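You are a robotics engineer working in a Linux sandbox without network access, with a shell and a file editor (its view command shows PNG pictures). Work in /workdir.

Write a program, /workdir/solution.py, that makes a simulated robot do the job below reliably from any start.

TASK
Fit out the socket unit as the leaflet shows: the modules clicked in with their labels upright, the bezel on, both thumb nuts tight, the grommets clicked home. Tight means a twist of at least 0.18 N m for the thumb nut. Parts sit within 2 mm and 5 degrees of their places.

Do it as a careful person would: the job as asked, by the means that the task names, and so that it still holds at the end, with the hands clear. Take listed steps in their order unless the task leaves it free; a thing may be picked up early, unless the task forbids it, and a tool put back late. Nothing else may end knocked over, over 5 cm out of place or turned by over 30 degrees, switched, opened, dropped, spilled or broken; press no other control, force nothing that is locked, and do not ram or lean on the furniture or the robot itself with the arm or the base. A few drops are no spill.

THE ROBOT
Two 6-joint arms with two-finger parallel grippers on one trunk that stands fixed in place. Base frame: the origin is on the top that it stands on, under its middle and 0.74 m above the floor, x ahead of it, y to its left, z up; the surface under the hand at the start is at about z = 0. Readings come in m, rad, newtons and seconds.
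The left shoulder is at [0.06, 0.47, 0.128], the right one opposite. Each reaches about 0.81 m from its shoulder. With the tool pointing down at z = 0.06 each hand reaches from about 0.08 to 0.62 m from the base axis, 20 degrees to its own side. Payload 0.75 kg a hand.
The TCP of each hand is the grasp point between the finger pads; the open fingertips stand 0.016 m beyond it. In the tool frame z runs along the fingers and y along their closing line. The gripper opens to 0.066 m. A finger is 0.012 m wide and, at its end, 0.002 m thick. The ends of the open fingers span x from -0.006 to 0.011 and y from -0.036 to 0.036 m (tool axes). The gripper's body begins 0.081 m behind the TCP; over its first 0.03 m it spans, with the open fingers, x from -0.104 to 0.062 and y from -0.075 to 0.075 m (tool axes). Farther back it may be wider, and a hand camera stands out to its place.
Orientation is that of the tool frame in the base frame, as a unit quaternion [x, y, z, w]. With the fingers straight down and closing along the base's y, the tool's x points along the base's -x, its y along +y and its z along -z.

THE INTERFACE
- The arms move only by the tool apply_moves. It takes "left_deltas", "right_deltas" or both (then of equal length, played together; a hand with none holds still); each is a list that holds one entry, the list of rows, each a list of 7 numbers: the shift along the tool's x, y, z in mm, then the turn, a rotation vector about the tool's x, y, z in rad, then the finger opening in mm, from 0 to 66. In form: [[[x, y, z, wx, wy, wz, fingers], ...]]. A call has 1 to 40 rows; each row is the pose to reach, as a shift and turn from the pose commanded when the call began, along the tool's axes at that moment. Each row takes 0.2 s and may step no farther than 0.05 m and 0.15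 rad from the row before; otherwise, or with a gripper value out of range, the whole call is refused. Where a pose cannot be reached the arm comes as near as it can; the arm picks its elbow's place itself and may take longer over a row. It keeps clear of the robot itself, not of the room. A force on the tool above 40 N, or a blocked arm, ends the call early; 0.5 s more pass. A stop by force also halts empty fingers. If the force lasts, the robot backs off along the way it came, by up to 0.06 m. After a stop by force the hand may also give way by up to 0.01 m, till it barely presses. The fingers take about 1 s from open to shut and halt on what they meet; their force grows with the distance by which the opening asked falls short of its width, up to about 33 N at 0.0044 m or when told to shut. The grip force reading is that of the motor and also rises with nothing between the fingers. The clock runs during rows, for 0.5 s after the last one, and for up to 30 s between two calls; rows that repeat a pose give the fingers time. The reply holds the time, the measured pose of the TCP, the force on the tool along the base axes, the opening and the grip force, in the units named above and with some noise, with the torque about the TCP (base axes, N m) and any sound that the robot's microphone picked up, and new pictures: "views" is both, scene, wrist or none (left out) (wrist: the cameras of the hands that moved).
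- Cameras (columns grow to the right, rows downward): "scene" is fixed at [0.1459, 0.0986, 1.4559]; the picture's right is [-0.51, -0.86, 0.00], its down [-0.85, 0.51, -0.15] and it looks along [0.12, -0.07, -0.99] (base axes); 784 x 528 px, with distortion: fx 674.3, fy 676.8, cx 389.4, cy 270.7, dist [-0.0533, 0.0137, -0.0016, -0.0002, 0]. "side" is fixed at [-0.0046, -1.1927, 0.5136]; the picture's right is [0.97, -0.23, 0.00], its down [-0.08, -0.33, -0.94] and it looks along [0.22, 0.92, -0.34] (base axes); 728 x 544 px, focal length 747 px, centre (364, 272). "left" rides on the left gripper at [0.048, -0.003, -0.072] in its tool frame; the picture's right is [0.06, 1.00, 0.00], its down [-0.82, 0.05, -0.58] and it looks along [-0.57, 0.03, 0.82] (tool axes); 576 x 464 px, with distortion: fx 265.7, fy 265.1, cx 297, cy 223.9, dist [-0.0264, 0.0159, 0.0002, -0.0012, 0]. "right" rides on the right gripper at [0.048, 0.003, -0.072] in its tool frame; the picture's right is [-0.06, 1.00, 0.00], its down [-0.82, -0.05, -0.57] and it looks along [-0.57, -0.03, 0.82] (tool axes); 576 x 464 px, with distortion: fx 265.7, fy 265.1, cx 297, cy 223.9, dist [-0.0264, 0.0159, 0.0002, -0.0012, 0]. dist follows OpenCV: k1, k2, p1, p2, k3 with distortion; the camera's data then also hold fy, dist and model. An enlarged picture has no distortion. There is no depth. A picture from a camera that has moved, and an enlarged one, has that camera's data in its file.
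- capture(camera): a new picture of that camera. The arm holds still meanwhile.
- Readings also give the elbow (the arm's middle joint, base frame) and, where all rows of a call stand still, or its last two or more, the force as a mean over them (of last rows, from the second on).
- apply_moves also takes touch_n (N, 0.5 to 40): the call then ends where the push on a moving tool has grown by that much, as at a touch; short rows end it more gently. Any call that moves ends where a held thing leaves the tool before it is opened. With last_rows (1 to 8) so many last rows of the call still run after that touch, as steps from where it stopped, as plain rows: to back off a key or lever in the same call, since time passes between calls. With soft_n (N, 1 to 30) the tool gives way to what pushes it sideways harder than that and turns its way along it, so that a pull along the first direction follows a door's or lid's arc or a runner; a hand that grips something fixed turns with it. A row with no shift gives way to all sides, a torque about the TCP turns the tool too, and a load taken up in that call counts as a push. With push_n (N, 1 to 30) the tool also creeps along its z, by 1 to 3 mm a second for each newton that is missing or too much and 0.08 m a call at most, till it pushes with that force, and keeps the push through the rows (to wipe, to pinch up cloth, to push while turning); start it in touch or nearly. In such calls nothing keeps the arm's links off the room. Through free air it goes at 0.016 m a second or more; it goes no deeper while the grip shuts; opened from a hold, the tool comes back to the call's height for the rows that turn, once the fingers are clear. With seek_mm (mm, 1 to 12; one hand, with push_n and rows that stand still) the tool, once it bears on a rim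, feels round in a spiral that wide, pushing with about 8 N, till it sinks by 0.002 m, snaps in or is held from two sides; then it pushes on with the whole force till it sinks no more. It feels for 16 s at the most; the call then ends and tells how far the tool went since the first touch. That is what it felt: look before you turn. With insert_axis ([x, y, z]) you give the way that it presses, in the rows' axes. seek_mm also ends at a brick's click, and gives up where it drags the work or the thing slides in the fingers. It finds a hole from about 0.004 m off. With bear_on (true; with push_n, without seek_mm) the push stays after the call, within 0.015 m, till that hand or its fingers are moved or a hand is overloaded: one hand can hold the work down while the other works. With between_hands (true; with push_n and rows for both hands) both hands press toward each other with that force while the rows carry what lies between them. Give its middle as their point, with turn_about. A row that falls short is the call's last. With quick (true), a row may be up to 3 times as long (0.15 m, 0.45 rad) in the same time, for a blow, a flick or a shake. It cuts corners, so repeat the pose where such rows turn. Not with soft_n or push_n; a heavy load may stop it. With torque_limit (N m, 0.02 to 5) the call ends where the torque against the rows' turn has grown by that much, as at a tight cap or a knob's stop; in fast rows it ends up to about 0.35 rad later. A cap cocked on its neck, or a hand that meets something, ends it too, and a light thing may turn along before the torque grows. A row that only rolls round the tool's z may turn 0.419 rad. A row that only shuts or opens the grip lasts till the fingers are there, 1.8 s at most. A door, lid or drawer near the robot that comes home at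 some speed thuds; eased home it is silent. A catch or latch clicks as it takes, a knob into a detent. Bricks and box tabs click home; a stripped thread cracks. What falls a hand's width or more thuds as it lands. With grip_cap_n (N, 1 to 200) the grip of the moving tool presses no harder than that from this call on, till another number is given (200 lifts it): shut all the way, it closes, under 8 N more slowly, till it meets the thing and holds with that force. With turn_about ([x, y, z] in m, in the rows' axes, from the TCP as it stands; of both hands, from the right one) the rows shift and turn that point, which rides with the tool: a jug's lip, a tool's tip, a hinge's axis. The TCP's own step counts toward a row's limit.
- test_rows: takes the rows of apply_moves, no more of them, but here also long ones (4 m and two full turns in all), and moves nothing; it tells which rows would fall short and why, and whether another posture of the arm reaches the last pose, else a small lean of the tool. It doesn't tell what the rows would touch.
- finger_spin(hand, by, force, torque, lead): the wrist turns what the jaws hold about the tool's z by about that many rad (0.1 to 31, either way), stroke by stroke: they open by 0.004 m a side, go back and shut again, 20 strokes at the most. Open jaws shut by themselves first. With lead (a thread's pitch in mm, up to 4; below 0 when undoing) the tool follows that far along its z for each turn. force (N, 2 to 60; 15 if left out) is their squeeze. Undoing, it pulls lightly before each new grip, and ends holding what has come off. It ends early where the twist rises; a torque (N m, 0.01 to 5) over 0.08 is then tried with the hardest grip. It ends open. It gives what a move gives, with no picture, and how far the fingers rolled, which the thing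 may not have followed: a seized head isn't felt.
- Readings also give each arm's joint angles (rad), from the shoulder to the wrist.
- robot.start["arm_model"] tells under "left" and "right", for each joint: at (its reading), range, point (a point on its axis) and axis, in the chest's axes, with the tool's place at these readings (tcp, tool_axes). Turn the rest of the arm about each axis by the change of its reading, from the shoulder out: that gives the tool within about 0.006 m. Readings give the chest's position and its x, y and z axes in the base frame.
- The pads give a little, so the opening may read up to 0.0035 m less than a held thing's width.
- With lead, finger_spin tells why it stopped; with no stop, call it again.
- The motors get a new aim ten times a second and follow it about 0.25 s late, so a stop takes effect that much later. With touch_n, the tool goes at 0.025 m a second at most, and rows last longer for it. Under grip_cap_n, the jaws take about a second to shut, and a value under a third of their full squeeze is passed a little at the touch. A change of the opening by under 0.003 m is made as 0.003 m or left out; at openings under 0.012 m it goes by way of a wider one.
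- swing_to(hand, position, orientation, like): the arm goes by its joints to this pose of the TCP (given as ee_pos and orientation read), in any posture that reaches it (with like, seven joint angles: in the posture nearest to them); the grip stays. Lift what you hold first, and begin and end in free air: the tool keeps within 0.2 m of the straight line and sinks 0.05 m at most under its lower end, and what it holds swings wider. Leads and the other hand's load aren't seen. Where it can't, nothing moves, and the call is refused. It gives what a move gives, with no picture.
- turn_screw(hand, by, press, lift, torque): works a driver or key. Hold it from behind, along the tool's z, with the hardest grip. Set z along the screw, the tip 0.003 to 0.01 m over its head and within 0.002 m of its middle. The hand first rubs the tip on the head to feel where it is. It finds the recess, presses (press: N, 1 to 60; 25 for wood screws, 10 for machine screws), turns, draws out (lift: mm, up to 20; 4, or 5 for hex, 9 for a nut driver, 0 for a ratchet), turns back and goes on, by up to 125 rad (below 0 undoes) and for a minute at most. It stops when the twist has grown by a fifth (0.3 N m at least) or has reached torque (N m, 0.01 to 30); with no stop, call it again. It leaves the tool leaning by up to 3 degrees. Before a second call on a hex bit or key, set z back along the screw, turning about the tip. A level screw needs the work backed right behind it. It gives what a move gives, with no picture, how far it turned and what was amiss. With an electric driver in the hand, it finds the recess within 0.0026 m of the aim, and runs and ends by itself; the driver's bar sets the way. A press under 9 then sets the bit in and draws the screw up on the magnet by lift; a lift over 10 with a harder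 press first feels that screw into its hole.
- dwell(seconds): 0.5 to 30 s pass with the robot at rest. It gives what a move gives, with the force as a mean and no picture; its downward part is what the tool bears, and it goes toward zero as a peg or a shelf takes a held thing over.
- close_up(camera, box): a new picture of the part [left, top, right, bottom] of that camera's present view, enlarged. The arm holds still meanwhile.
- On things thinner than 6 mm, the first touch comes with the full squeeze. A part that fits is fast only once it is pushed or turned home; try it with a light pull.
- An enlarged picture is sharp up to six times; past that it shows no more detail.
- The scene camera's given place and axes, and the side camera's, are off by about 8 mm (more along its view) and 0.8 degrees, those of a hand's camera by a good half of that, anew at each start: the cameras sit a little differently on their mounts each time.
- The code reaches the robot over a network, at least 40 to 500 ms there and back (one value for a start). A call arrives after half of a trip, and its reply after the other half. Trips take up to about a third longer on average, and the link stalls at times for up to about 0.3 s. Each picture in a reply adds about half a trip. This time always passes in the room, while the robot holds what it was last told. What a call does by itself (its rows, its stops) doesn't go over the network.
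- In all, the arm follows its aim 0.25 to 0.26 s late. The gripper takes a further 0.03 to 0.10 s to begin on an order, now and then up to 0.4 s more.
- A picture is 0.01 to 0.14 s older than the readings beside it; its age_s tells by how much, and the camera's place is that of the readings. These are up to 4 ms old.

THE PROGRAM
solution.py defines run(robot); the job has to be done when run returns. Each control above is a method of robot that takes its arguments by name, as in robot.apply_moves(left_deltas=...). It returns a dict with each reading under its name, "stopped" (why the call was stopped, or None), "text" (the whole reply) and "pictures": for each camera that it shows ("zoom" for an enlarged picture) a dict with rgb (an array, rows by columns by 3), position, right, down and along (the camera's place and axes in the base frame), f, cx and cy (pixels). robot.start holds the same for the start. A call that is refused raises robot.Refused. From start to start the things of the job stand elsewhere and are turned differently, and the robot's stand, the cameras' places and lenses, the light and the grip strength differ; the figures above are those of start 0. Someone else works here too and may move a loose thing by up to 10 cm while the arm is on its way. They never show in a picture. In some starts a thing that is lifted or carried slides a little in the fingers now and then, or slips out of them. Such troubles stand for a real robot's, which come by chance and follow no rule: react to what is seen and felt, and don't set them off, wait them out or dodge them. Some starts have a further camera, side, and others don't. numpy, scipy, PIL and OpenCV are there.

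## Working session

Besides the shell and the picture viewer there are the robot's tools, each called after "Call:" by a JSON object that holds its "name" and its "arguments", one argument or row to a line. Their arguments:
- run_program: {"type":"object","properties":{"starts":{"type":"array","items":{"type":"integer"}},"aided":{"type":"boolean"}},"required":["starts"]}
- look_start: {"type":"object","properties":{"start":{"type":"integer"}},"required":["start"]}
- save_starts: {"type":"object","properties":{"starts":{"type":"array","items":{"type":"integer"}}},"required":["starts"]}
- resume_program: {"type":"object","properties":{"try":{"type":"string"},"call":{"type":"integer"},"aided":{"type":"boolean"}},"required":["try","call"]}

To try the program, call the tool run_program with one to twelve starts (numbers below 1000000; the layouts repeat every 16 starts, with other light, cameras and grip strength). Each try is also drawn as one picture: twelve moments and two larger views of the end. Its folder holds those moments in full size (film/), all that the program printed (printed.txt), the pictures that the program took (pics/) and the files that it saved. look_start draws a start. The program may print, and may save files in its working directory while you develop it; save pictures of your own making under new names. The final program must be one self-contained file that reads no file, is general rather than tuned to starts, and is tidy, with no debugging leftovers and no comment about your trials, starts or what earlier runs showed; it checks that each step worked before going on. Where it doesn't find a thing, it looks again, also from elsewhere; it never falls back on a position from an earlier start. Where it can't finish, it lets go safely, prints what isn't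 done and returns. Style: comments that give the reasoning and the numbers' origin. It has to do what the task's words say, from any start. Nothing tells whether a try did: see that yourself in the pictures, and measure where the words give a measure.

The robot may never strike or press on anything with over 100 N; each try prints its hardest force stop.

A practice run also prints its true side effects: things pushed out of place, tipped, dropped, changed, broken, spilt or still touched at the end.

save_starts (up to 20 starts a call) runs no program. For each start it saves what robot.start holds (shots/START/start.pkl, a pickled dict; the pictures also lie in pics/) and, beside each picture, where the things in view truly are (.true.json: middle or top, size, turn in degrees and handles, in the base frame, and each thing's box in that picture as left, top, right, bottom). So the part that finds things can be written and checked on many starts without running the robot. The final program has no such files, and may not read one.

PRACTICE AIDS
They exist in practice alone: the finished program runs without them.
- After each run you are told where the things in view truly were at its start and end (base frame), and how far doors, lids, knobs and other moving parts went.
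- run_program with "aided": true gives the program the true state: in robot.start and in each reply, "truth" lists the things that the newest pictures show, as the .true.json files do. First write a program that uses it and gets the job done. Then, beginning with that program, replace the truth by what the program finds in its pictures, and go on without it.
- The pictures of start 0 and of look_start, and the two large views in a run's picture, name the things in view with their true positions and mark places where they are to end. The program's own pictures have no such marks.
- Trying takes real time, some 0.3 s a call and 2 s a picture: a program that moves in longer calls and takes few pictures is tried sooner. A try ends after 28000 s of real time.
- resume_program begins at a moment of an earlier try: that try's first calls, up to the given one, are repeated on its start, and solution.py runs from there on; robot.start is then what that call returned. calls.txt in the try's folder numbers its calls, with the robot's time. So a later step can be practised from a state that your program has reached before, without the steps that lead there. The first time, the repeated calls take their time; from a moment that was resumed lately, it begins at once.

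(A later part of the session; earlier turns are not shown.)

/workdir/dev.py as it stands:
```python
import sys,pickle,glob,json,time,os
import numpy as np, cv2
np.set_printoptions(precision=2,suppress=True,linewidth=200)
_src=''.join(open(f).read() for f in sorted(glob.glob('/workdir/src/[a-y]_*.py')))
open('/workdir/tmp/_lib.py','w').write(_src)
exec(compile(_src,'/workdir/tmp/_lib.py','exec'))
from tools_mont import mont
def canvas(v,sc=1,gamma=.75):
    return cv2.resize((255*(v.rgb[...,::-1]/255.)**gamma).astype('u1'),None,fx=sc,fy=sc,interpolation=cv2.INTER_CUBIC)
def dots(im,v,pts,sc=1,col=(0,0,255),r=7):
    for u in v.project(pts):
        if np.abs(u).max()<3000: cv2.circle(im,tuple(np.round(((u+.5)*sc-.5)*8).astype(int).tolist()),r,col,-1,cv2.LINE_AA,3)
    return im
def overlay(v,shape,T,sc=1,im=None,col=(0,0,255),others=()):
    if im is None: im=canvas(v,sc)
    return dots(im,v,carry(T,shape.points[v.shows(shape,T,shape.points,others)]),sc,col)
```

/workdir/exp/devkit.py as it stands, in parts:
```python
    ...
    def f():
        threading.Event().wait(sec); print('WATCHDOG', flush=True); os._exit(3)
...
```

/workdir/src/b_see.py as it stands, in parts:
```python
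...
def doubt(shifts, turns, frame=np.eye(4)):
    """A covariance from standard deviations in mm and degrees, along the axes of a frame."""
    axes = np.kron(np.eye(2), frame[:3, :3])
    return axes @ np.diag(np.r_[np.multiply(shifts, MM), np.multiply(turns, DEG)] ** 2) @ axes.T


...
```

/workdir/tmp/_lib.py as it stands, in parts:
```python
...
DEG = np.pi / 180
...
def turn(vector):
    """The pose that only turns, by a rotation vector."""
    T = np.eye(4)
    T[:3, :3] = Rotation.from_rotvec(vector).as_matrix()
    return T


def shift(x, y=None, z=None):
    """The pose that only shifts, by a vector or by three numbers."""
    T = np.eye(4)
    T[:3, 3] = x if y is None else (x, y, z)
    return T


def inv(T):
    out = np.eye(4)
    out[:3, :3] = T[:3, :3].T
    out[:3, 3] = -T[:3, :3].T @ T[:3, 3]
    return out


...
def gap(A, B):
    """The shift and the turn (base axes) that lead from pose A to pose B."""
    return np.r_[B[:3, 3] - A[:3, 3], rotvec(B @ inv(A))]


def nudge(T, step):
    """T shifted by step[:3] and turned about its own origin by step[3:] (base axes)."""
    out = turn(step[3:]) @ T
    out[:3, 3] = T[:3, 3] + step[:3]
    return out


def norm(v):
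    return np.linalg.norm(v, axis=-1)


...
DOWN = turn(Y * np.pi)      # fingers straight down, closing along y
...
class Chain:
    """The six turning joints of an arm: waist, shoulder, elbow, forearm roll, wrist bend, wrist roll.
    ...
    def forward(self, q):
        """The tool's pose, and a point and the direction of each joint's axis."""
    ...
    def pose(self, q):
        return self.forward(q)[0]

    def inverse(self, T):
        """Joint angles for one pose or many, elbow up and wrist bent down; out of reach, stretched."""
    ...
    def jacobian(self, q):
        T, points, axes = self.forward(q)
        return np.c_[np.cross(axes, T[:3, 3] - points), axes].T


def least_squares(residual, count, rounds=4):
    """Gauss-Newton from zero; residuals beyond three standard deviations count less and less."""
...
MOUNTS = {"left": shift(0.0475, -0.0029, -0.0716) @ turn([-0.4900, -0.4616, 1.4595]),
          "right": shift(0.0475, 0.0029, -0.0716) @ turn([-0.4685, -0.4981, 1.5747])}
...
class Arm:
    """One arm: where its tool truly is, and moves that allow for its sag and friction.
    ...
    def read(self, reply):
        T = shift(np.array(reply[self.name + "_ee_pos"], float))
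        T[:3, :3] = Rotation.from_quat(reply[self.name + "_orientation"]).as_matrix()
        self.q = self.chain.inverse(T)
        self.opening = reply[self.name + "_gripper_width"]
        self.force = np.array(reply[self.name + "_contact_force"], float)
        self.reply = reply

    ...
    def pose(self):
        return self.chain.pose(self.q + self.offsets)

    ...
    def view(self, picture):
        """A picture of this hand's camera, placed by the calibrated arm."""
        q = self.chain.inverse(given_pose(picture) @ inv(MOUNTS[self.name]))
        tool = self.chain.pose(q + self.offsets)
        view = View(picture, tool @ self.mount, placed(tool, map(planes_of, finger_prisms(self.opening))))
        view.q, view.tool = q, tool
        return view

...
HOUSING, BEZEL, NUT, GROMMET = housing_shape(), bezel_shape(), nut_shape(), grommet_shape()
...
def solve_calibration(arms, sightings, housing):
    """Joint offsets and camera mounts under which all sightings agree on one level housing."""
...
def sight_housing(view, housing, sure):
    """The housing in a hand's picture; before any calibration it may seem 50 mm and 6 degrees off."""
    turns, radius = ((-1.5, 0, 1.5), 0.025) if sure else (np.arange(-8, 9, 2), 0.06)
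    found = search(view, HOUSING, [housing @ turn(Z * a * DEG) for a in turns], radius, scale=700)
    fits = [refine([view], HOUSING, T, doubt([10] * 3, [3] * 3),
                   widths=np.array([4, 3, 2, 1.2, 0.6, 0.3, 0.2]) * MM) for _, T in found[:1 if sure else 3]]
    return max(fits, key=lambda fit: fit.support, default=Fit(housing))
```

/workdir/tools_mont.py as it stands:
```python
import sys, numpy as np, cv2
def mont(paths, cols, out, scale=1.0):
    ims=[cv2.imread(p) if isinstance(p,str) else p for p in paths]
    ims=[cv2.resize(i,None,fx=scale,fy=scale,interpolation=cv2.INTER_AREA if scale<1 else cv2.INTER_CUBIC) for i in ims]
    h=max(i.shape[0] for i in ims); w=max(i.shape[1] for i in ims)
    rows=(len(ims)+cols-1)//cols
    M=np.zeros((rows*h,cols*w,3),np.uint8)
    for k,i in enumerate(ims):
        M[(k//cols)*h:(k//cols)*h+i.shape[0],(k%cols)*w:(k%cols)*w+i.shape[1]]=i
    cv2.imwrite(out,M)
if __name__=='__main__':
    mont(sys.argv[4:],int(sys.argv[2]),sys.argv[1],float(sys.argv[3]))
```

Call:
{"name": "run_program", "arguments": {
  "starts": [16,17,18,19,20,21,22,23],
  "aided": true
}}

```text
start 16: the program ran to its end; ended at 82 s after 69 calls; force stops 0; side effects: none; picture: runs/006_start16/film.png
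truly, at the start (base frame, m): socket unit housing middle [0.206, -0.048, 0.033], turned 140.0 degrees; bezel middle [0.458, 0.002, 0.019], turned -80.0 degrees; mains socket module middle [0.275, 0.257, 0.02], turned -133.0 degrees; mains socket module middle [0.38, 0.399, 0.02], turned -103.0 degrees; switch module middle [0.354, 0.246, 0.02], turned 59.0 degrees; charging module middle [0.387, -0.336, 0.011], turned -89.0 degrees; laptop module middle [0.476, -0.189, 0.011], turned 85.0 degrees; video module middle [0.458, 0.206, 0.011], turned -99.0 degrees; network module middle [0.241, -0.355, 0.011], turned 166.0 degrees; network module middle [0.248, -0.265, 0.011], turned -1.0 degrees; audio module middle [0.463, -0.319, 0.011], turned -67.0 degrees; thumb nut middle [0.127, -0.274, 0.007], turned 79.0 degrees; cable grommet middle [0.527, 0.295, 0.014], turned -19.0 degrees; thumb nut middle [0.42, -0.388, 0.007], turned 173.0 degrees; cable grommet middle [0.294, 0.121, 0.014], turned 79.0 degrees; bezel rest middle [0.458, 0.002, 0.007], turned -80.0 degrees
truly, at the end (base frame, m): socket unit housing middle [0.206, -0.048, 0.033], turned 140.0 degrees; bezel middle [0.458, 0.002, 0.019], turned -80.0 degrees; mains socket module middle [0.275, 0.257, 0.02], turned -133.0 degrees; mains socket module middle [0.38, 0.399, 0.02], turned -103.0 degrees; switch module middle [0.354, 0.246, 0.02], turned 59.0 degrees; charging module middle [0.387, -0.336, 0.011], turned -89.0 degrees; laptop module middle [0.476, -0.189, 0.011], turned 85.0 degrees; video module middle [0.458, 0.206, 0.011], turned -99.0 degrees; network module middle [0.241, -0.355, 0.011], turned 166.0 degrees; network module middle [0.248, -0.265, 0.011], turned -1.0 degrees;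 audio module middle [0.463, -0.319, 0.011], turned -67.0 degrees; thumb nut middle [0.127, -0.274, 0.007], turned 79.0 degrees; cable grommet middle [0.527, 0.295, 0.014], turned -19.0 degrees; thumb nut middle [0.42, -0.388, 0.007], turned 173.0 degrees; cable grommet middle [0.294, 0.121, 0.014], turned 79.0 degrees
rms 1.3 H err [-1.56  0.65 -8.32] sup [0.61 0.63]
right [-29.28  -0.28  -7.69  45.08  48.04 -32.08] [ 1.41  0.29  3.76  7.28 -7.65 -0.72]
left [-18.97   4.14   2.59  47.04  -7.77   2.44] [-0.47 -2.89 -0.08 -9.13 -1.82  0.56]
wall 48 {'swing_to': (20, 16), 'capture': (17, 11), 'close_up': (15, 10), 'dwell': (16, 6), 'apply_moves': (1, 0)}

start 17: the program ran to its end; ended at 73 s after 69 calls; force stops 0; side effects: none; picture: runs/006_start17/film.png
truly, at the start (base frame, m): socket unit housing middle [0.235, -0.08, 0.033], turned -88.0 degrees; bezel middle [0.46, -0.16, 0.019], turned -79.0 degrees; mains socket module middle [0.368, 0.058, 0.02], turned 4.0 degrees; mains socket module middle [0.226, 0.126, 0.02], turned 81.0 degrees; switch module middle [0.34, 0.282, 0.02], turned -88.0 degrees; charging module middle [0.365, -0.526, 0.011], turned -54.0 degrees; laptop module middle [0.213, -0.352, 0.011], turned -91.0 degrees; video module middle [0.431, 0.142, 0.011], turned -37.0 degrees; network module middle [0.285, -0.279, 0.011], turned 37.0 degrees; network module middle [0.469, -0.47, 0.011], turned 169.0 degrees; audio module middle [0.098, -0.239, 0.011], turned 37.0 degrees; thumb nut middle [0.421, -0.351, 0.007], turned -179.0 degrees; cable grommet middle [0.454, 0.052, 0.014], turned 45.0 degrees; thumb nut middle [0.404, -0.449, 0.007], turned 90.0 degrees; cable grommet middle [0.541, 0.091, 0.014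], turned 140.0 degrees; trunking carton middle [0.67, -0.53, 0.055], turned -88.0 degrees
truly, at the end (base frame, m): socket unit housing middle [0.235, -0.08, 0.033], turned -88.0 degrees; bezel middle [0.46, -0.16, 0.019], turned -79.0 degrees; mains socket module middle [0.368, 0.058, 0.02], turned 4.0 degrees; mains socket module middle [0.226, 0.126, 0.02], turned 81.0 degrees; switch module middle [0.34, 0.282, 0.02], turned -88.0 degrees; charging module middle [0.365, -0.526, 0.011], turned -54.0 degrees; laptop module middle [0.213, -0.352, 0.011], turned -91.0 degrees; video module middle [0.431, 0.142, 0.011], turned -37.0 degrees; network module middle [0.285, -0.279, 0.011], turned 37.0 degrees; network module middle [0.469, -0.47, 0.011], turned 169.0 degrees; audio module middle [0.098, -0.239, 0.011], turned 37.0 degrees; thumb nut middle [0.421, -0.351, 0.007], turned -179.0 degrees; cable grommet middle [0.454, 0.052, 0.014], turned 45.0 degrees; thumb nut middle [0.404, -0.449, 0.007], turned 90.0 degrees; cable grommet middle [0.541, 0.091, 0.014], turned 140.0 degrees
rms 1.11 H err [  1.74  -3.26 -11.83] sup [0.66 0.62]
right [ 14.65   6.97  -4.42 -63.65   1.    48.15] [ 2.33  0.59 -2.    4.63  0.82  0.85]
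left [ -4.77   0.98   2.92 -10.62 -38.   -47.51] [-0.56 -0.08 -7.72 -3.03 -2.03 -0.9 ]
wall 47 {'swing_to': (20, 16), 'capture': (17, 11), 'close_up': (15, 10), 'dwell': (16, 6), 'apply_moves': (1, 0)}

start 18: the program ran to its end; ended at 98 s after 70 calls; force stops 0; side effects: none; picture: runs/006_start18/film.png
truly, at the start (base frame, m): socket unit housing middle [0.164, 0.053, 0.033], turned 76.0 degrees; bezel middle [0.424, 0.091, 0.019], turned -93.0 degrees; mains socket module middle [0.47, 0.398, 0.02], turned -162.0 degrees; mains socket module middle [0.115, 0.269, 0.02], turned -70.0 degrees; switch module middle [0.343, 0.307, 0.02], turned -9.0 degrees; charging module middle [0.368, -0.133, 0.011], turned 59.0 degrees; laptop module middle [0.283, -0.128, 0.011], turned -156.0 degrees; video module middle [0.323, 0.383, 0.011], turned 155.0 degrees; network module middle [0.367, -0.232, 0.011], turned 144.0 degrees; network module middle [0.091, -0.287, 0.011], turned -86.0 degrees; audio module middle [0.089, -0.13, 0.011], turned 22.0 degrees; thumb nut middle [0.281, -0.266, 0.007], turned 41.0 degrees; cable grommet middle [0.494, 0.284, 0.014], turned -70.0 degrees; thumb nut middle [0.337, -0.336, 0.007], turned -133.0 degrees; cable grommet middle [0.273, 0.3, 0.014], turned -32.0 degrees; bezel rest middle [0.424, 0.091, 0.007], turned -93.0 degrees
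truly, at the end (base frame, m): socket unit housing middle [0.164, 0.053, 0.033], turned 76.0 degrees; bezel middle [0.424, 0.091, 0.019], turned -93.0 degrees; mains socket module middle [0.47, 0.398, 0.02], turned -162.0 degrees; mains socket module middle [0.115, 0.269, 0.02], turned -70.0 degrees; switch module middle [0.343, 0.307, 0.02], turned -9.0 degrees; charging module middle [0.368, -0.133, 0.011], turned 59.0 degrees; laptop module middle [0.283, -0.128, 0.011], turned -156.0 degrees; video module middle [0.323, 0.383, 0.011], turned 155.0 degrees; network module middle [0.367, -0.232, 0.011], turned 144.0 degrees; network module middle [0.091, -0.287, 0.011], turned -86.0 degrees; audio module middle [0.089, -0.13, 0.011], turned 22.0 degrees; thumb nut middle [0.281, -0.266, 0.007], turned 41.0 degrees; cable grommet middle [0.494, 0.284, 0.014], turned -70.0 degrees; thumb nut middle [0.337, -0.336, 0.007], turned -133.0 degrees; cable grommet middle [0.273, 0.3, 0.014], turned -32.0 degrees; module carton middle [0.625, 0.48, 0.055], turned -93.0 degrees
weak right 0.4633023159987574
weak right 0.432246626163593
weak left 0.49723947007545327
rms 1.34 H err [-2.4  -1.68  8.36] sup [0.66 0.66]
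right [  52.77    9.85   -1.62 -120.53  -35.65   80.08] [-3.64 -3.96 -0.5   0.61 -3.78  1.86]
left [ 0.81 -3.67 -4.61 -3.6  20.07 22.59] [-0.54 -1.58 -0.97 -9.97 -3.83  0.79]
wall 51 {'swing_to': (20, 18), 'capture': (17, 12), 'close_up': (15, 11), 'dwell': (16, 7), 'apply_moves': (2, 1)}

start 19: the program ran to its end; ended at 74 s after 69 calls; force stops 0; side effects: none; picture: runs/006_start19/film.png
truly, at the start (base frame, m): socket unit housing middle [0.176, -0.069, 0.033], turned -88.0 degrees; bezel middle [0.443, 0.035, 0.019], turned -82.0 degrees; mains socket module middle [0.377, 0.245, 0.02], turned 48.0 degrees; mains socket module middle [0.133, 0.144, 0.02], turned 52.0 degrees; switch module middle [0.204, 0.386, 0.02], turned -108.0 degrees; charging module middle [0.472, -0.408, 0.011], turned -67.0 degrees; laptop module middle [0.402, -0.168, 0.011], turned 78.0 degrees; video module middle [0.136, 0.256, 0.011], turned 6.0 degrees; network module middle [0.485, -0.242, 0.011], turned 99.0 degrees; network module middle [0.374, -0.31, 0.011], turned 103.0 degrees; audio module middle [0.273, -0.367, 0.011], turned -167.0 degrees; thumb nut middle [0.328, -0.148, 0.007], turned -82.0 degrees; cable grommet middle [0.295, 0.135, 0.014], turned 7.0 degrees; thumb nut middle [0.337, -0.222, 0.007], turned -56.0 degrees; cable grommet middle [0.511, 0.336, 0.014], turned -96.0 degrees; bezel rest middle [0.443, 0.035, 0.007], turned -82.0 degrees
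truly, at the end (base frame, m): socket unit housing middle [0.176, -0.069, 0.033], turned -88.0 degrees; bezel middle [0.443, 0.035, 0.019], turned -82.0 degrees; mains socket module middle [0.377, 0.245, 0.02], turned 48.0 degrees; mains socket module middle [0.133, 0.144, 0.02], turned 52.0 degrees; switch module middle [0.204, 0.386, 0.02], turned -108.0 degrees; charging module middle [0.472, -0.408, 0.011], turned -67.0 degrees; laptop module middle [0.402, -0.168, 0.011], turned 78.0 degrees; video module middle [0.136, 0.256, 0.011], turned 6.0 degrees; network module middle [0.485, -0.242, 0.011], turned 99.0 degrees; network module middle [0.374, -0.31, 0.011], turned 103.0 degrees; audio module middle [0.273, -0.367, 0.011], turned -167.0 degrees; thumb nut middle [0.328, -0.148, 0.007], turned -82.0 degrees; cable grommet middle [0.295, 0.135, 0.014], turned 7.0 degrees; thumb nut middle [0.337, -0.222, 0.007], turned -56.0 degrees; cable grommet middle [0.511, 0.336, 0.014], turned -96.0 degrees
rms 5.37 H err [ 4.04 -0.07  6.3 ] sup [0.57 0.63]
right [  4.85  -4.1    4.     1.75 -32.97 -51.23] [ 1.08 -2.57 -7.35 -1.58  4.32 -0.53]
left [ 28.19  -2.38  -6.77 -55.81  19.8  -23.97] [ 1.93 -1.5   0.95 -8.15 -3.52 -0.26]
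wall 47 {'swing_to': (20, 17), 'capture': (17, 11), 'close_up': (15, 10), 'dwell': (16, 6), 'apply_moves': (1, 0)}

start 20: the program ran to its end; ended at 79 s after 70 calls; force stops 0; side effects: none; picture: runs/006_start20/film.png
truly, at the start (base frame, m): socket unit housing middle [0.128, 0.05, 0.033], turned -90.0 degrees; bezel middle [0.406, -0.023, 0.019], turned -83.0 degrees; mains socket module middle [0.056, 0.238, 0.02], turned 152.0 degrees; mains socket module middle [0.244, 0.345, 0.02], turned -175.0 degrees; switch module middle [0.474, 0.185, 0.02], turned 70.0 degrees; charging module middle [0.28, -0.159, 0.011], turned 87.0 degrees; laptop module middle [0.428, -0.401, 0.011], turned 109.0 degrees; video module middle [0.358, 0.208, 0.011], turned -2.0 degrees; network module middle [0.159, -0.325, 0.011], turned -152.0 degrees; network module middle [0.274, 0.049, 0.011], turned 90.0 degrees; audio module middle [0.318, -0.259, 0.011], turned -51.0 degrees; thumb nut middle [0.466, -0.264, 0.007], turned -158.0 degrees; cable grommet middle [0.443, 0.365, 0.014], turned -153.0 degrees; thumb nut middle [0.175, -0.131, 0.007], turned -161.0 degrees; cable grommet middle [0.366, 0.269, 0.014], turned -97.0 degrees; bezel rest middle [0.406, -0.023, 0.007], turned -83.0 degrees
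truly, at the end (base frame, m): socket unit housing middle [0.128, 0.05, 0.033], turned -90.0 degrees; bezel middle [0.406, -0.023, 0.019], turned -83.0 degrees; mains socket module middle [0.056, 0.238, 0.02], turned 152.0 degrees; mains socket module middle [0.244, 0.345, 0.02], turned -175.0 degrees; switch module middle [0.474, 0.185, 0.02], turned 70.0 degrees; charging module middle [0.28, -0.159, 0.011], turned 87.0 degrees; laptop module middle [0.428, -0.401, 0.011], turned 109.0 degrees; video module middle [0.358, 0.208, 0.011], turned -2.0 degrees; network module middle [0.159, -0.325, 0.011], turned -152.0 degrees; network module middle [0.274, 0.049, 0.011], turned 90.0 degrees; audio module middle [0.318, -0.259, 0.011], turned -51.0 degrees; thumb nut middle [0.466, -0.264, 0.007], turned -158.0 degrees; cable grommet middle [0.443, 0.365, 0.014], turned -153.0 degrees; thumb nut middle [0.175, -0.131, 0.007], turned -161.0 degrees; cable grommet middle [0.366, 0.269, 0.014], turned -97.0 degrees
rms 0.98 H err [10.67 -0.73 10.81] sup [0.55 0.66]
right [ 19.53   4.41  -7.67 -44.13 -52.95 105.29] [ 0.76 -0.5  -7.17  5.63 -4.22  1.45]
left [  2.01   0.38  -1.71   1.23 -43.01   4.85] [-4.58  2.29  7.02  1.55  6.8  -0.25]
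wall 48 {'swing_to': (20, 16), 'capture': (17, 12), 'close_up': (15, 9), 'dwell': (16, 7), 'apply_moves': (2, 1)}

start 21: the program ran to its end; ended at 86 s after 69 calls; force stops 0; side effects: none; picture: runs/006_start21/film.png
truly, at the start (base frame, m): socket unit housing middle [0.171, -0.148, 0.033], turned 85.0 degrees; bezel middle [0.456, -0.051, 0.019], turned -89.0 degrees; mains socket module middle [0.462, 0.365, 0.02], turned 78.0 degrees; mains socket module middle [0.227, 0.238, 0.02], turned -173.0 degrees; switch module middle [0.207, 0.084, 0.02], turned -44.0 degrees; charging module middle [0.301, -0.266, 0.011], turned 26.0 degrees; laptop module middle [0.174, -0.351, 0.011], turned -137.0 degrees; video module middle [0.451, 0.183, 0.011], turned 171.0 degrees; network module middle [0.55, -0.228, 0.011], turned -53.0 degrees; network module middle [0.318, -0.156, 0.011], turned -144.0 degrees; audio module middle [0.309, -0.021, 0.011], turned 100.0 degrees; thumb nut middle [0.352, -0.42, 0.007], turned -24.0 degrees; cable grommet middle [0.316, 0.039, 0.014], turned 52.0 degrees; thumb nut middle [0.51, -0.307, 0.007], turned -19.0 degrees; cable grommet middle [0.294, 0.125, 0.014], turned -3.0 degrees; module carton middle [0.675, 0.38, 0.055], turned -93.0 degrees
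truly, at the end (base frame, m): socket unit housing middle [0.171, -0.148, 0.033], turned 85.0 degrees; bezel middle [0.456, -0.051, 0.019], turned -89.0 degrees; mains socket module middle [0.462, 0.365, 0.02], turned 78.0 degrees; mains socket module middle [0.227, 0.238, 0.02], turned -173.0 degrees; switch module middle [0.207, 0.084, 0.02], turned -44.0 degrees; charging module middle [0.301, -0.266, 0.011], turned 26.0 degrees; laptop module middle [0.174, -0.351, 0.011], turned -137.0 degrees; video module middle [0.451, 0.183, 0.011], turned 171.0 degrees; network module middle [0.55, -0.228, 0.011], turned -53.0 degrees; network module middle [0.318, -0.156, 0.011], turned -144.0 degrees; audio module middle [0.309, -0.021, 0.011], turned 100.0 degrees; thumb nut middle [0.352, -0.42, 0.007], turned -24.0 degrees; cable grommet middle [0.316, 0.039, 0.014], turned 52.0 degrees; thumb nut middle [0.51, -0.307, 0.007], turned -19.0 degrees; cable grommet middle [0.294, 0.125, 0.014], turned -3.0 degrees
weak right 0.3957224664507718
rms 2.46 H err [-6.92 -3.07  5.07] sup [0.66 0.64]
right [  49.75   11.12    0.71 -122.14    5.44  -36.58] [ 0.82 -5.33  4.52 -3.76  9.98 -0.03]
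left [-20.95   8.77  -9.47  52.49  25.17  19.46] [-1.22 -1.21  4.6   7.99  7.72  0.67]
wall 51 {'swing_to': (20, 16), 'capture': (17, 14), 'close_up': (15, 11), 'dwell': (16, 6), 'apply_moves': (1, 0)}

start 22: the program ran to its end; ended at 99 s after 70 calls; force stops 0; side effects: none; picture: runs/006_start22/film.png
truly, at the start (base frame, m): socket unit housing middle [0.195, 0.004, 0.033], turned -109.0 degrees; bezel middle [0.428, 0.083, 0.019], turned -92.0 degrees; mains socket module middle [0.2, 0.31, 0.02], turned -124.0 degrees; mains socket module middle [0.291, 0.321, 0.02], turned -24.0 degrees; switch module middle [0.289, 0.209, 0.02], turned 120.0 degrees; charging module middle [0.149, -0.316, 0.011], turned -72.0 degrees; laptop module middle [0.177, -0.215, 0.011], turned -116.0 degrees; video module middle [0.048, 0.119, 0.011], turned 104.0 degrees; network module middle [0.369, -0.122, 0.011], turned 61.0 degrees; network module middle [0.31, -0.326, 0.011], turned -142.0 degrees; audio module middle [0.49, -0.099, 0.011], turned -84.0 degrees; thumb nut middle [0.251, -0.186, 0.007], turned 72.0 degrees; cable grommet middle [0.395, 0.261, 0.014], turned -150.0 degrees; thumb nut middle [0.375, -0.226, 0.007], turned 137.0 degrees; cable grommet middle [0.29, 0.459, 0.014], turned 29.0 degrees; bezel rest middle [0.428, 0.083, 0.007], turned -92.0 degrees
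truly, at the end (base frame, m): socket unit housing middle [0.195, 0.004, 0.033], turned -109.0 degrees; bezel middle [0.428, 0.083, 0.019], turned -92.0 degrees; mains socket module middle [0.2, 0.31, 0.02], turned -124.0 degrees; mains socket module middle [0.291, 0.321, 0.02], turned -24.0 degrees; switch module middle [0.289, 0.209, 0.02], turned 120.0 degrees; charging module middle [0.149, -0.316, 0.011], turned -72.0 degrees; laptop module middle [0.177, -0.215, 0.011], turned -116.0 degrees; video module middle [0.048, 0.119, 0.011], turned 104.0 degrees; network module middle [0.369, -0.122, 0.011], turned 61.0 degrees; network module middle [0.31, -0.326, 0.011], turned -142.0 degrees; audio module middle [0.49, -0.099, 0.011], turned -84.0 degrees; thumb nut middle [0.251, -0.186, 0.007], turned 72.0 degrees; cable grommet middle [0.395, 0.261, 0.014], turned -150.0 degrees; thumb nut middle [0.375, -0.226, 0.007], turned 137.0 degrees; cable grommet middle [0.29, 0.459, 0.014], turned 29.0 degrees; module carton middle [0.625, 0.48, 0.055], turned -93.0 degrees
rms 1.15 H err [-4.   -0.63  3.05] sup [0.61 0.63]
right [  22.37    0.21    6.4   -43.38   -8.54 -112.17] [-0.22  2.05 -1.34 -3.43  1.49 -1.75]
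left [ 12.11  -3.89   3.21 -19.99  35.03 -37.49] [ 4.43  4.21 -1.88 -2.82  2.5  -1.48]
wall 53 {'swing_to': (20, 18), 'capture': (17, 13), 'close_up': (15, 11), 'dwell': (16, 6), 'apply_moves': (2, 1)}

start 23: the program ran to its end; ended at 78 s after 70 calls; force stops 0; side effects: none; picture: runs/006_start23/film.png
truly, at the start (base frame, m): socket unit housing middle [0.147, 0.015, 0.033], turned 97.0 degrees; bezel middle [0.421, 0.04, 0.019], turned -87.0 degrees; mains socket module middle [0.332, 0.367, 0.02], turned 9.0 degrees; mains socket module middle [0.374, 0.273, 0.02], turned -129.0 degrees; switch module middle [0.236, 0.227, 0.02], turned -135.0 degrees; charging module middle [0.177, -0.257, 0.011], turned 67.0 degrees; laptop module middle [0.279, -0.06, 0.011], turned 34.0 degrees; video module middle [0.41, 0.398, 0.011], turned 19.0 degrees; network module middle [0.242, -0.328, 0.011], turned 96.0 degrees; network module middle [0.319, -0.246, 0.011], turned 81.0 degrees; audio module middle [0.393, -0.344, 0.011], turned -175.0 degrees; thumb nut middle [0.074, -0.171, 0.007], turned 62.0 degrees; cable grommet middle [0.12, 0.238, 0.014], turned -99.0 degrees; thumb nut middle [0.344, -0.131, 0.007], turned -105.0 degrees; cable grommet middle [0.137, 0.3, 0.014], turned 142.0 degrees; bezel rest middle [0.421, 0.04, 0.007], turned -87.0 degrees
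truly, at the end (base frame, m): socket unit housing middle [0.147, 0.015, 0.033], turned 97.0 degrees; bezel middle [0.421, 0.04, 0.019], turned -87.0 degrees; mains socket module middle [0.332, 0.367, 0.02], turned 9.0 degrees; mains socket module middle [0.374, 0.273, 0.02], turned -129.0 degrees; switch module middle [0.236, 0.227, 0.02], turned -135.0 degrees; charging module middle [0.177, -0.257, 0.011], turned 67.0 degrees; laptop module middle [0.279, -0.06, 0.011], turned 34.0 degrees; video module middle [0.41, 0.398, 0.011], turned 19.0 degrees; network module middle [0.242, -0.328, 0.011], turned 96.0 degrees; network module middle [0.319, -0.246, 0.011], turned 81.0 degrees; audio module middle [0.393, -0.344, 0.011], turned -175.0 degrees; thumb nut middle [0.074, -0.171, 0.007], turned 62.0 degrees; cable grommet middle [0.12, 0.238, 0.014], turned -99.0 degrees; thumb nut middle [0.344, -0.131, 0.007], turned -105.0 degrees; cable grommet middle [0.137, 0.3, 0.014], turned 142.0 degrees; module carton middle [0.625, 0.48, 0.055], turned -93.0 degrees
rms 0.88 H err [ 1.83  1.37 11.85] sup [0.68 0.66]
right [ -1.43   0.2   -2.34  15.94 -12.36 -77.14] [ 7.41  1.51 -8.83 -5.78 -5.7  -1.5 ]
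left [  8.33   3.66   0.18   7.19  14.88 -49.44] [ 1.75 -0.61  6.71  7.93 -8.81 -0.86]
wall 48 {'swing_to': (20, 17), 'capture': (17, 11), 'close_up': (15, 10), 'dwell': (16, 6), 'apply_moves': (2, 1)}
```

```bash
cd /workdir && cat > tmp/b5.py <<'E'
exec(open('dev.py').read())
class R: pass
ALL={}
for s in range(16,24):
    D=pickle.load(open(f'runs/006_start{s}/D.pkl','rb')); r=R(); r.start=pickle.load(open(f'shots/{s%16}/start.pkl','rb'))
    arms=[Arm(r,n) for n in('right','left')]; H=D['H']
    t=[t for t in D['truth'] if 'housing' in t['name']][0]; Ht=shift(*t['centre'][:2],.045)@turn(Z*t['yaw']*DEG)
    for a in arms: a.offsets,a.mount=D['arms'][a.name]; a.opening=.066
    for it in range(2):
        S={a:[] for a in arms}
        for a in arms:
            for n,p in D['cal']:
                if n==a.name:
                    v=a.view(p); f=sight_housing(v,H,True); 
                    if f.support>.5: S[a].append((v.q,inv(v.pose)@f.pose,f))
                    else: print('weak',s,n,f.support)
        H,rms=solve_calibration(arms,S,H)
    print(s,'rms %.2f'%rms,gap(Ht,H)[[0,1,5]]*1000)
    for a in arms:
        g=np.array([gap(H,a.chain.pose(q+a.offsets)@a.mount@c) for q,c,f in S[a]])
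        print('   ',a.name[0],a.offsets*1e3,'res',g.std(0)*1000,'tcp err at start',(a.chain.jacobian(a.q)@a.offsets)*1000)
    ALL[s]=(Ht,H,{a.name:(a.offsets,a.mount,[(q,c,f.information) for q,c,f in S[a]]) for a in arms})
pickle.dump(ALL,open('tmp/all6.pkl','wb'))
E
timeout 500 python tmp/b5.py
```

```text
16 rms 1.29 [-1.57  0.65 -8.21]
    r [-29.23  -0.26  -7.69  45.07  48.05 -32.16] res [0.73 0.42 1.24 3.53 4.28 1.4 ] tcp err at start [-0.85 -9.94  2.53 -5.94 59.86 11.33]
    l [-18.99   4.1    2.62  47.04  -7.77   2.35] res [0.24 0.21 0.38 6.14 4.77 1.38] tcp err at start [  2.16  -0.14  -2.48  28.77 -37.11 -19.03]
17 rms 1.11 [  1.75  -3.25 -11.99]
    r [ 14.64   6.94  -4.4  -63.67   1.    48.31] res [0.79 0.67 0.5  4.42 5.04 4.25] tcp err at start [  4.69  -6.73  -0.6  -56.73 -20.18 -56.36]
    l [ -4.77   0.99   2.92 -10.61 -38.   -47.41] res [0.34 0.21 0.41 2.51 3.88 0.79] tcp err at start [  7.01  -3.72  -1.31  -9.94 -34.17  43.56]
18 rms 1.47 [-3.14 -1.91  8.31]
    r [  54.69    9.62   -1.25 -121.73  -35.28   82.38] res [0.44 1.05 0.66 1.95 6.69 2.88] tcp err at start [   2.45    8.29   -4.5   -48.91 -113.18  -53.37]
    l [-0.72 -2.95 -4.91 -4.08 20.01 21.55] res [0.38 0.62 0.47 1.85 4.88 1.53] tcp err at start [ -3.29   2.27   2.63   6.58  11.07 -23.25]
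19 rms 1.06 [5.05 0.25 6.19]
    r [  2.89  -4.12   3.32   1.42 -32.94 -52.91] res [0.36 0.29 0.48 2.56 7.04 3.12] tcp err at start [  3.77   4.23   0.41  20.94 -26.47  55.83]
    l [ 30.18  -2.16  -6.71 -55.75  20.18 -21.79] res [0.16 0.18 0.55 5.35 7.59 1.66] tcp err at start [  1.31   5.08   3.04 -22.14  50.5   39.21]
20 rms 1.02 [10.88 -0.77 10.35]
    r [ 19.08   4.63  -7.81 -44.04 -52.91 105.21] res [0.59 0.41 0.58 6.05 8.61 3.  ] tcp err at start [  4.43  11.17  -0.27  29.87 -64.74 -97.95]
    l [  2.33   1.05  -2.33   1.22 -42.81   5.24] res [0.33 0.29 0.26 3.32 2.55 1.38] tcp err at start [  6.7   -6.15   0.18 -32.67 -29.64  -2.55]
21 rms 2.45 [-5.78 -2.92  6.94]
    r [  48.04    8.82    0.75 -123.59    5.18  -40.98] res [0.82 0.86 1.5  6.09 9.09 4.31] tcp err at start [   4.17   -8.36   -3.09 -115.15  -45.85   90.93]
    l [-19.12   8.74  -9.45  52.46  25.07  19.55] res [0.5  0.61 0.61 4.99 4.39 2.18] tcp err at start [ -1.11   2.9   -1.65  44.22 -33.49 -23.39]
22 rms 1.15 [-3.99 -0.64  2.99]
    r [  22.37    0.14    6.45  -43.41   -8.55 -112.03] res [ 0.73  0.77  0.74  2.88 10.99  2.31] tcp err at start [ -0.27   1.22  -1.94 -18.37 -36.09 123.63]
    l [ 12.13  -3.86   3.17 -19.98  35.02 -37.43] res [0.28 0.42 0.43 2.42 4.56 1.54] tcp err at start [-5.43  5.92  0.72  7.98 38.62 48.74]
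23 rms 0.88 [ 1.83  1.37 11.87]
    r [ -1.41   0.16  -2.31  15.93 -12.38 -77.15] res [0.19 0.27 0.46 1.97 5.62 1.04] tcp err at start [-0.76  3.6   0.55 20.6   7.2  80.19]
    l [  8.32   3.66   0.19   7.19  14.89 -49.45] res [0.23 0.37 0.41 4.53 3.49 2.55] tcp err at start [ 0.93  5.08 -1.37 17.91  9.52 58.68]
```

```bash
cd /workdir && cat > tmp/b6.py <<'E'
exec(open('dev.py').read())
ALL=pickle.load(open('tmp/all6.pkl','rb'))
def lever(ch,Q):
    T,P,A=ch.forward(Q); g=np.array([0,0,-1.])
    # masses: upper, fore, hand, mount
    el,wr,tcp=P[:,2],P[:,3],T[:,:3,3]; M=[((P[:,1]+el)/2,.8,1),((el+wr)/2,.7,2),(tcp-.13*T[:,:3,2]-.01*T[:,:3,0],.7,5)]
    tau=np.zeros_like(Q)
    for c,m,last in M:
        for j in range(last+1): tau[:,j]+=np.einsum('ni,ni->n',A[:,j],np.cross(c-P[:,j],g*m*9.81))
    return tau
def fit(s,extra,fixed=True):
    Ht,H,A=ALL[s]; st=pickle.load(open(f'shots/{s%16}/start.pkl','rb')); out=[]
    for n,(off,mount,obs) in A.items():
        ch=Chain(st['arm_model'][n],st['chest position']); Q=np.array([o[0] for o in obs]); C=np.array([o[1] for o in obs])
        W=np.array([np.linalg.cholesky(np.linalg.inv(np.linalg.inv(o[2])+doubt([.3]*3,[.12]*3))).T for o in obs]); tau=lever(ch,Q)
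        park=ch.inverse(shift(.27,.46*(1 if n=='left' else -1),.33)@DOWN); dirs=np.sign(np.diff(np.vstack([park,Q]),axis=0))
        ne,f=extra
        def res(x,raw=False):
            dq,pre,post,k=f(x[15:],Q,tau,dirs); CC=C.copy(); CC[:,:3,3]=CC[:,:3,3]*k
            F=pre@ch.pose(Q+x[:6]+dq)@post@nudge(MOUNTS[n],x[6:12])@CC; P=nudge(Ht,np.r_[x[12:14],0,0,0,x[14]])
            o=np.c_[F[:,:3,3]-P[:3,3],Rotation.from_matrix(F[:,:3,:3]@P[:3,:3].T).as_rotvec()]
            r=np.einsum('nij,nj->ni',W,o).ravel()
            if raw: return r,o
            return np.r_[r,x[:12]/[.03,.01,.015,.06,.06,.06,.004,.004,.005,.006,.006,.006],x[12:15]/[.0004,.0004,.006],x[15:]/.02]
        x=least_squares(res,15+ne); r,o=res(x,True); out.append(((r**2).sum(),x[15:],x[:15],o))
    return out
I=np.eye(4); e=np.eye(6)
cands={'none':(0,lambda x,Q,t,d:(0,I,I,1))}
for j in (1,2,3,4,5): cands['grav%d'%j]=(1,lambda x,Q,t,d,j=j:(e[j]*x[0]*t,I,I,1))
for j in (3,4,5): cands['sgn%d'%j]=(1,lambda x,Q,t,d,j=j:(e[j]*x[0]*np.tanh(t/.05),I,I,1))
for j in range(6): cands['back%d'%j]=(1,lambda x,Q,t,d,j=j:(e[j]*x[0]*d,I,I,1))
for j in range(6): cands['gain%d'%j]=(1,lambda x,Q,t,d,j=j:(e[j]*x[0]*(Q-Q.mean(0)),I,I,1))
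for j in range(6): cands['sin%d'%j]=(2,lambda x,Q,t,d,j=j:(e[j]*(x[0]*np.sin(Q)+x[1]*np.cos(Q)),I,I,1))
for j in range(3): cands['base%d'%j]=(1,lambda x,Q,t,d,j=j:(0,shift(np.eye(3)[j]*x[0]),I,1))
cands['tilt']=(2,lambda x,Q,t,d:(0,turn([x[0],x[1],0]),I,1))
cands['focal']=(1,lambda x,Q,t,d:(0,I,I,np.array([1,1,1+x[0]])))
if __name__=='__main__':
  for k,c in cands.items():
    R=sum([fit(s,c) for s in ALL],[]); chi=np.array([r[0] for r in R])
    print(k,'chi %.0f'%chi.sum(),'med %.0f'%np.median(chi),np.round([r[1][0]*1000 for r in R]).astype(int) if c[0] else np.round(chi))
E
timeout 550 python tmp/b6.py
```

```text
none chi 1415 med 47 [143.  49.  85.  35.  94.  30.  35.  45.  74.  24. 512.  82. 107.  34.  26.  40.]
grav1 chi 1398 med 48 [0 0 0 0 0 0 0 1 0 1 0 0 0 0 0 0]
grav2 chi 1372 med 47 [-3 -1  1  1 -1  1  0 -2  5 -1 -3  1  3 -2  0  1]
grav3 chi 1389 med 47 [ 2 -1  1  4  7  6  2  2 14  4 -5 -3  2  1  3  0]
grav4 chi 1399 med 48 [ 3 -1  4 -1 -1  1 -1 -3 -3 -1 -4  9  5 -5 -2  2]
grav5 chi 1401 med 47 [-2  0  6  3 19  7  3  0  4  8  4 10 27  4  7 13]
sgn3 chi 1397 med 46 [ 1  0  0  1  1  1  1  2  4  1 -1 -1  0  0  0  0]
sgn4 chi 1370 med 47 [ 1  0  1  1  0  0  0  0  0  0 -3  1  1 -1  0  0]
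sgn5 chi 1391 med 47 [0 0 1 1 3 1 1 0 2 2 1 3 6 1 2 3]
back0 chi 1377 med 45 [-1 -1 -1  0  0  0  0  0  1  0 -1  1  0 -1  0  0]
back1 chi 1228 med 46 [ 0  0  0  0  0  0  1  0  0  0  8  0 -1  0  0  0]
back2 chi 1352 med 51 [ 0  0  0  0  0  1 -1 -1  0  0 -3  0  1  0 -1  0]
back3 chi 1403 med 46 [-1  0  0 -1 -1  0 -1  0 -1  0 -1  0  0  0  0  0]
back4 chi 1404 med 48 [ 0  0 -1  0  0  0  0  0  0  0 -1  0  0 -1  0  0]
back5 chi 1405 med 46 [ 1  2 -2  0 -2 -2  1  0  2  1 -1  1  1 -1  0  0]
gain0 chi 1400 med 47 [-1 -3 -3  5 -6 -1  1  2  6 -1 -5  2 -2 -2  0 -1]
gain1 chi 1401 med 47 [ 1  1 -2  1  1 -2  1  3  0  3  1 -2 -2  0  2  0]
gain2 chi 1511 med 51 [ 1  1  4 -2  4  2 -1 -2  0 -2  4  1  2  0 -2  0]
gain3 chi 1400 med 47 [-1  0  0 -1 -2 -1 -1  0 -4 -2  0  1 -1 -1 -1  0]
gain4 chi 1432 med 48 [-1 -1 -2  3 -4 -1  0  0  1  0 -4  0 -1  0  0  0]
gain5 chi 1405 med 46 [0 0 0 0 0 0 0 0 1 0 0 0 0 0 0 0]
sin0 chi 1372 med 46 [ 0  3 -7 10 -1  2  1 -6 -3 -5  2  5 -6 -3 -2  2]
sin1 chi 1308 med 45 [ 3 -1 -3  1  0 -1  1  2 -1  4 -2  0 -2  1  2  1]
sin2 chi 1393 med 49 [ 5 -2  0 -3  0  2  1 -2  0  1  5 -3  2 -1 -1  2]
sin3 chi 1357 med 46 [-1  0  0 -1 -3 -1 -1 -3 -7 -2  1  2 -2 -1 -2  0]
sin4 chi 1438 med 47 [ 8 -4 -4  2  1  1  2 -1  1  3 -9 -4 -3  1  1  1]
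sin5 chi 1380 med 46 [ 1  0  0  1  2  1  0 -1  3  2 -5  0  1  0  1  1]
base0 chi 1426 med 45 [  1   2   6  -9  15   2  -7  -7 -12 -12  16   7   5   2  -9   4]
base1 chi 1436 med 44 [ 0 -1  3  3  4  0 -2  2 -1  3  7 -2  2  0 -2 -1]
base2 chi 1348 med 44 [-2  1  0 -1 -1 -2 -1 -2 -4 -1  2  1  0  0  0  0]
tilt chi 1109 med 40 [ 3  4 -1 -7  0 -1  1 -6 10 -3 -4  3 -3  0  2  0]
focal chi 1327 med 47 [  7   2 -12   0  -3  -5  -1  -1 -14   5 -43   0  -9   4 -10   4]
```

```bash
cd /workdir && cat > tmp/b7.py <<'E'
exec(open('tmp/b6.py').read().split("if __name__")[0])
class R: pass
ims=[]
for s,k in ((21,0),(16,0),(20,0),(22,0)):
    r=fit(s,cands['none'])[k]; n=('right','left')[k]; print(s,n,r[2]*1000,'\n',r[3]*1000)
    D=pickle.load(open(f'runs/006_start{s}/D.pkl','rb')); rr=R(); rr.start=pickle.load(open(f'shots/{s%16}/start.pkl','rb')); a=Arm(rr,n); a.offsets,a.mount=ALL[s][2][n][:2]
    P=[p for m,p in D['cal'] if m==n]; w=np.argsort(-norm(r[3][:,:3])-.1*norm(r[3][:,3:]))[:2]
    for i in w:
        v=a.view(P[i]); ims.append(overlay(v,HOUSING,v.pose@ALL[s][2][n][2][i][1]))
print({k:v for k,v in P[0].items() if k!='rgb'})
mont(ims,4,'tmp/m1.png',.85)
E
timeout 550 python tmp/b7.py
```

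```text
21 right [  29.95    8.82    3.21 -124.77    3.08  -55.86    0.48   -6.34    4.19   -5.12   11.03    0.01   -0.05   -6.      3.45] 
 [[ 0.55  0.36  0.29  5.14  9.1   4.52]
 [ 1.13 -0.54  0.09  4.62 18.92  5.18]
 [-0.1   0.15 -0.9   2.55  7.16 -0.39]
 [-2.16 -1.6  -3.8  -8.82 26.84 -8.71]
 [-0.35  0.93  1.77  1.56 13.14  1.04]
 [ 0.39 -0.92  1.69  6.51 37.    1.42]
 [-0.02  0.81 -0.3   3.88 12.54 -5.85]
 [-0.38 -0.86 -0.34 12.48 19.24  0.54]]
16 right [-32.81  -0.31  -7.62  45.    48.11 -33.9    1.47   0.29   3.77   7.31  -7.89  -0.35  -0.07   0.06 -10.27] 
 [[-0.44  0.24  0.14 -8.03  2.16 -0.36]
 [-0.15  0.02  0.31  1.67 -5.02 -1.76]
 [ 1.79  0.79 -3.37 -1.47  2.75  1.99]
 [-0.12  0.39  0.23 -4.41 -3.92 -0.6 ]
 [ 0.63  0.19 -0.19  1.38 -3.19  0.78]
 [ 0.56 -0.61  1.13 -2.53 -7.13 -2.98]
 [-0.36 -0.16  0.23 -4.78  4.84 -0.44]
 [-0.38 -0.35 -0.29 -6.17  4.28 -0.02]]
20 right [ 39.64   4.11  -7.6  -44.04 -53.07 110.69   0.43  -0.4   -7.12   5.67  -2.81   0.85   0.17   0.89  25.73] 
 [[ -0.93   0.2   -0.61   3.89  14.61  -3.62]
 [ -1.47   1.12  -0.73   2.88   7.58  -7.23]
 [  0.06  -0.28  -0.53  -4.82   3.25   0.42]
 [  0.23  -0.35   0.5   -4.47  -5.03   0.34]
 [  0.26  -0.22   0.8   -4.33  -6.41  -0.45]
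 [ -0.1    0.2    0.68 -11.48 -10.11   0.54]
 [ -0.29  -0.01   0.33   6.45  -8.06   2.59]
 [  0.44  -0.28   0.37  -6.39  -1.13   0.94]]
22 right [  14.75    0.63    5.54  -43.22   -8.72 -111.65   -0.2     2.09   -1.18   -3.53    1.47   -1.03   -0.24   -1.16   -5.75] 
 [[  0.33  -0.6    0.11  -0.18   2.3   -0.9 ]
 [ -0.04  -0.16  -0.62   0.93   3.59   0.52]
 [ -0.24   0.34   0.06   1.83   1.3   -1.46]
 [  0.14  -0.14   0.18   0.37   2.78   0.45]
 [ -0.96  -0.09   0.35  -0.83  -8.62   0.25]
 [  0.19  -0.11   0.11   8.87  25.9   -1.25]
 [ -0.12  -0.05   0.04   3.37   2.6   -2.99]
 [  1.57   2.12  -2.03   3.25 -12.62   5.67]]
{'position': array([ 0.35, -0.15,  0.17]), 'right': array([-0.2 , -0.75, -0.63]), 'down': array([-0.55, -0.44,  0.71]), 'along': array([-0.81,  0.49, -0.33]), 'f': 265.7, 'cx': 297.0, 'cy': 223.9, 'fy': 265.1, 'dist': array([-0.03,  0.02,  0.  , -0.  ,  0.  ]), 'model': 'radial', 'age_s': 0.113}
```

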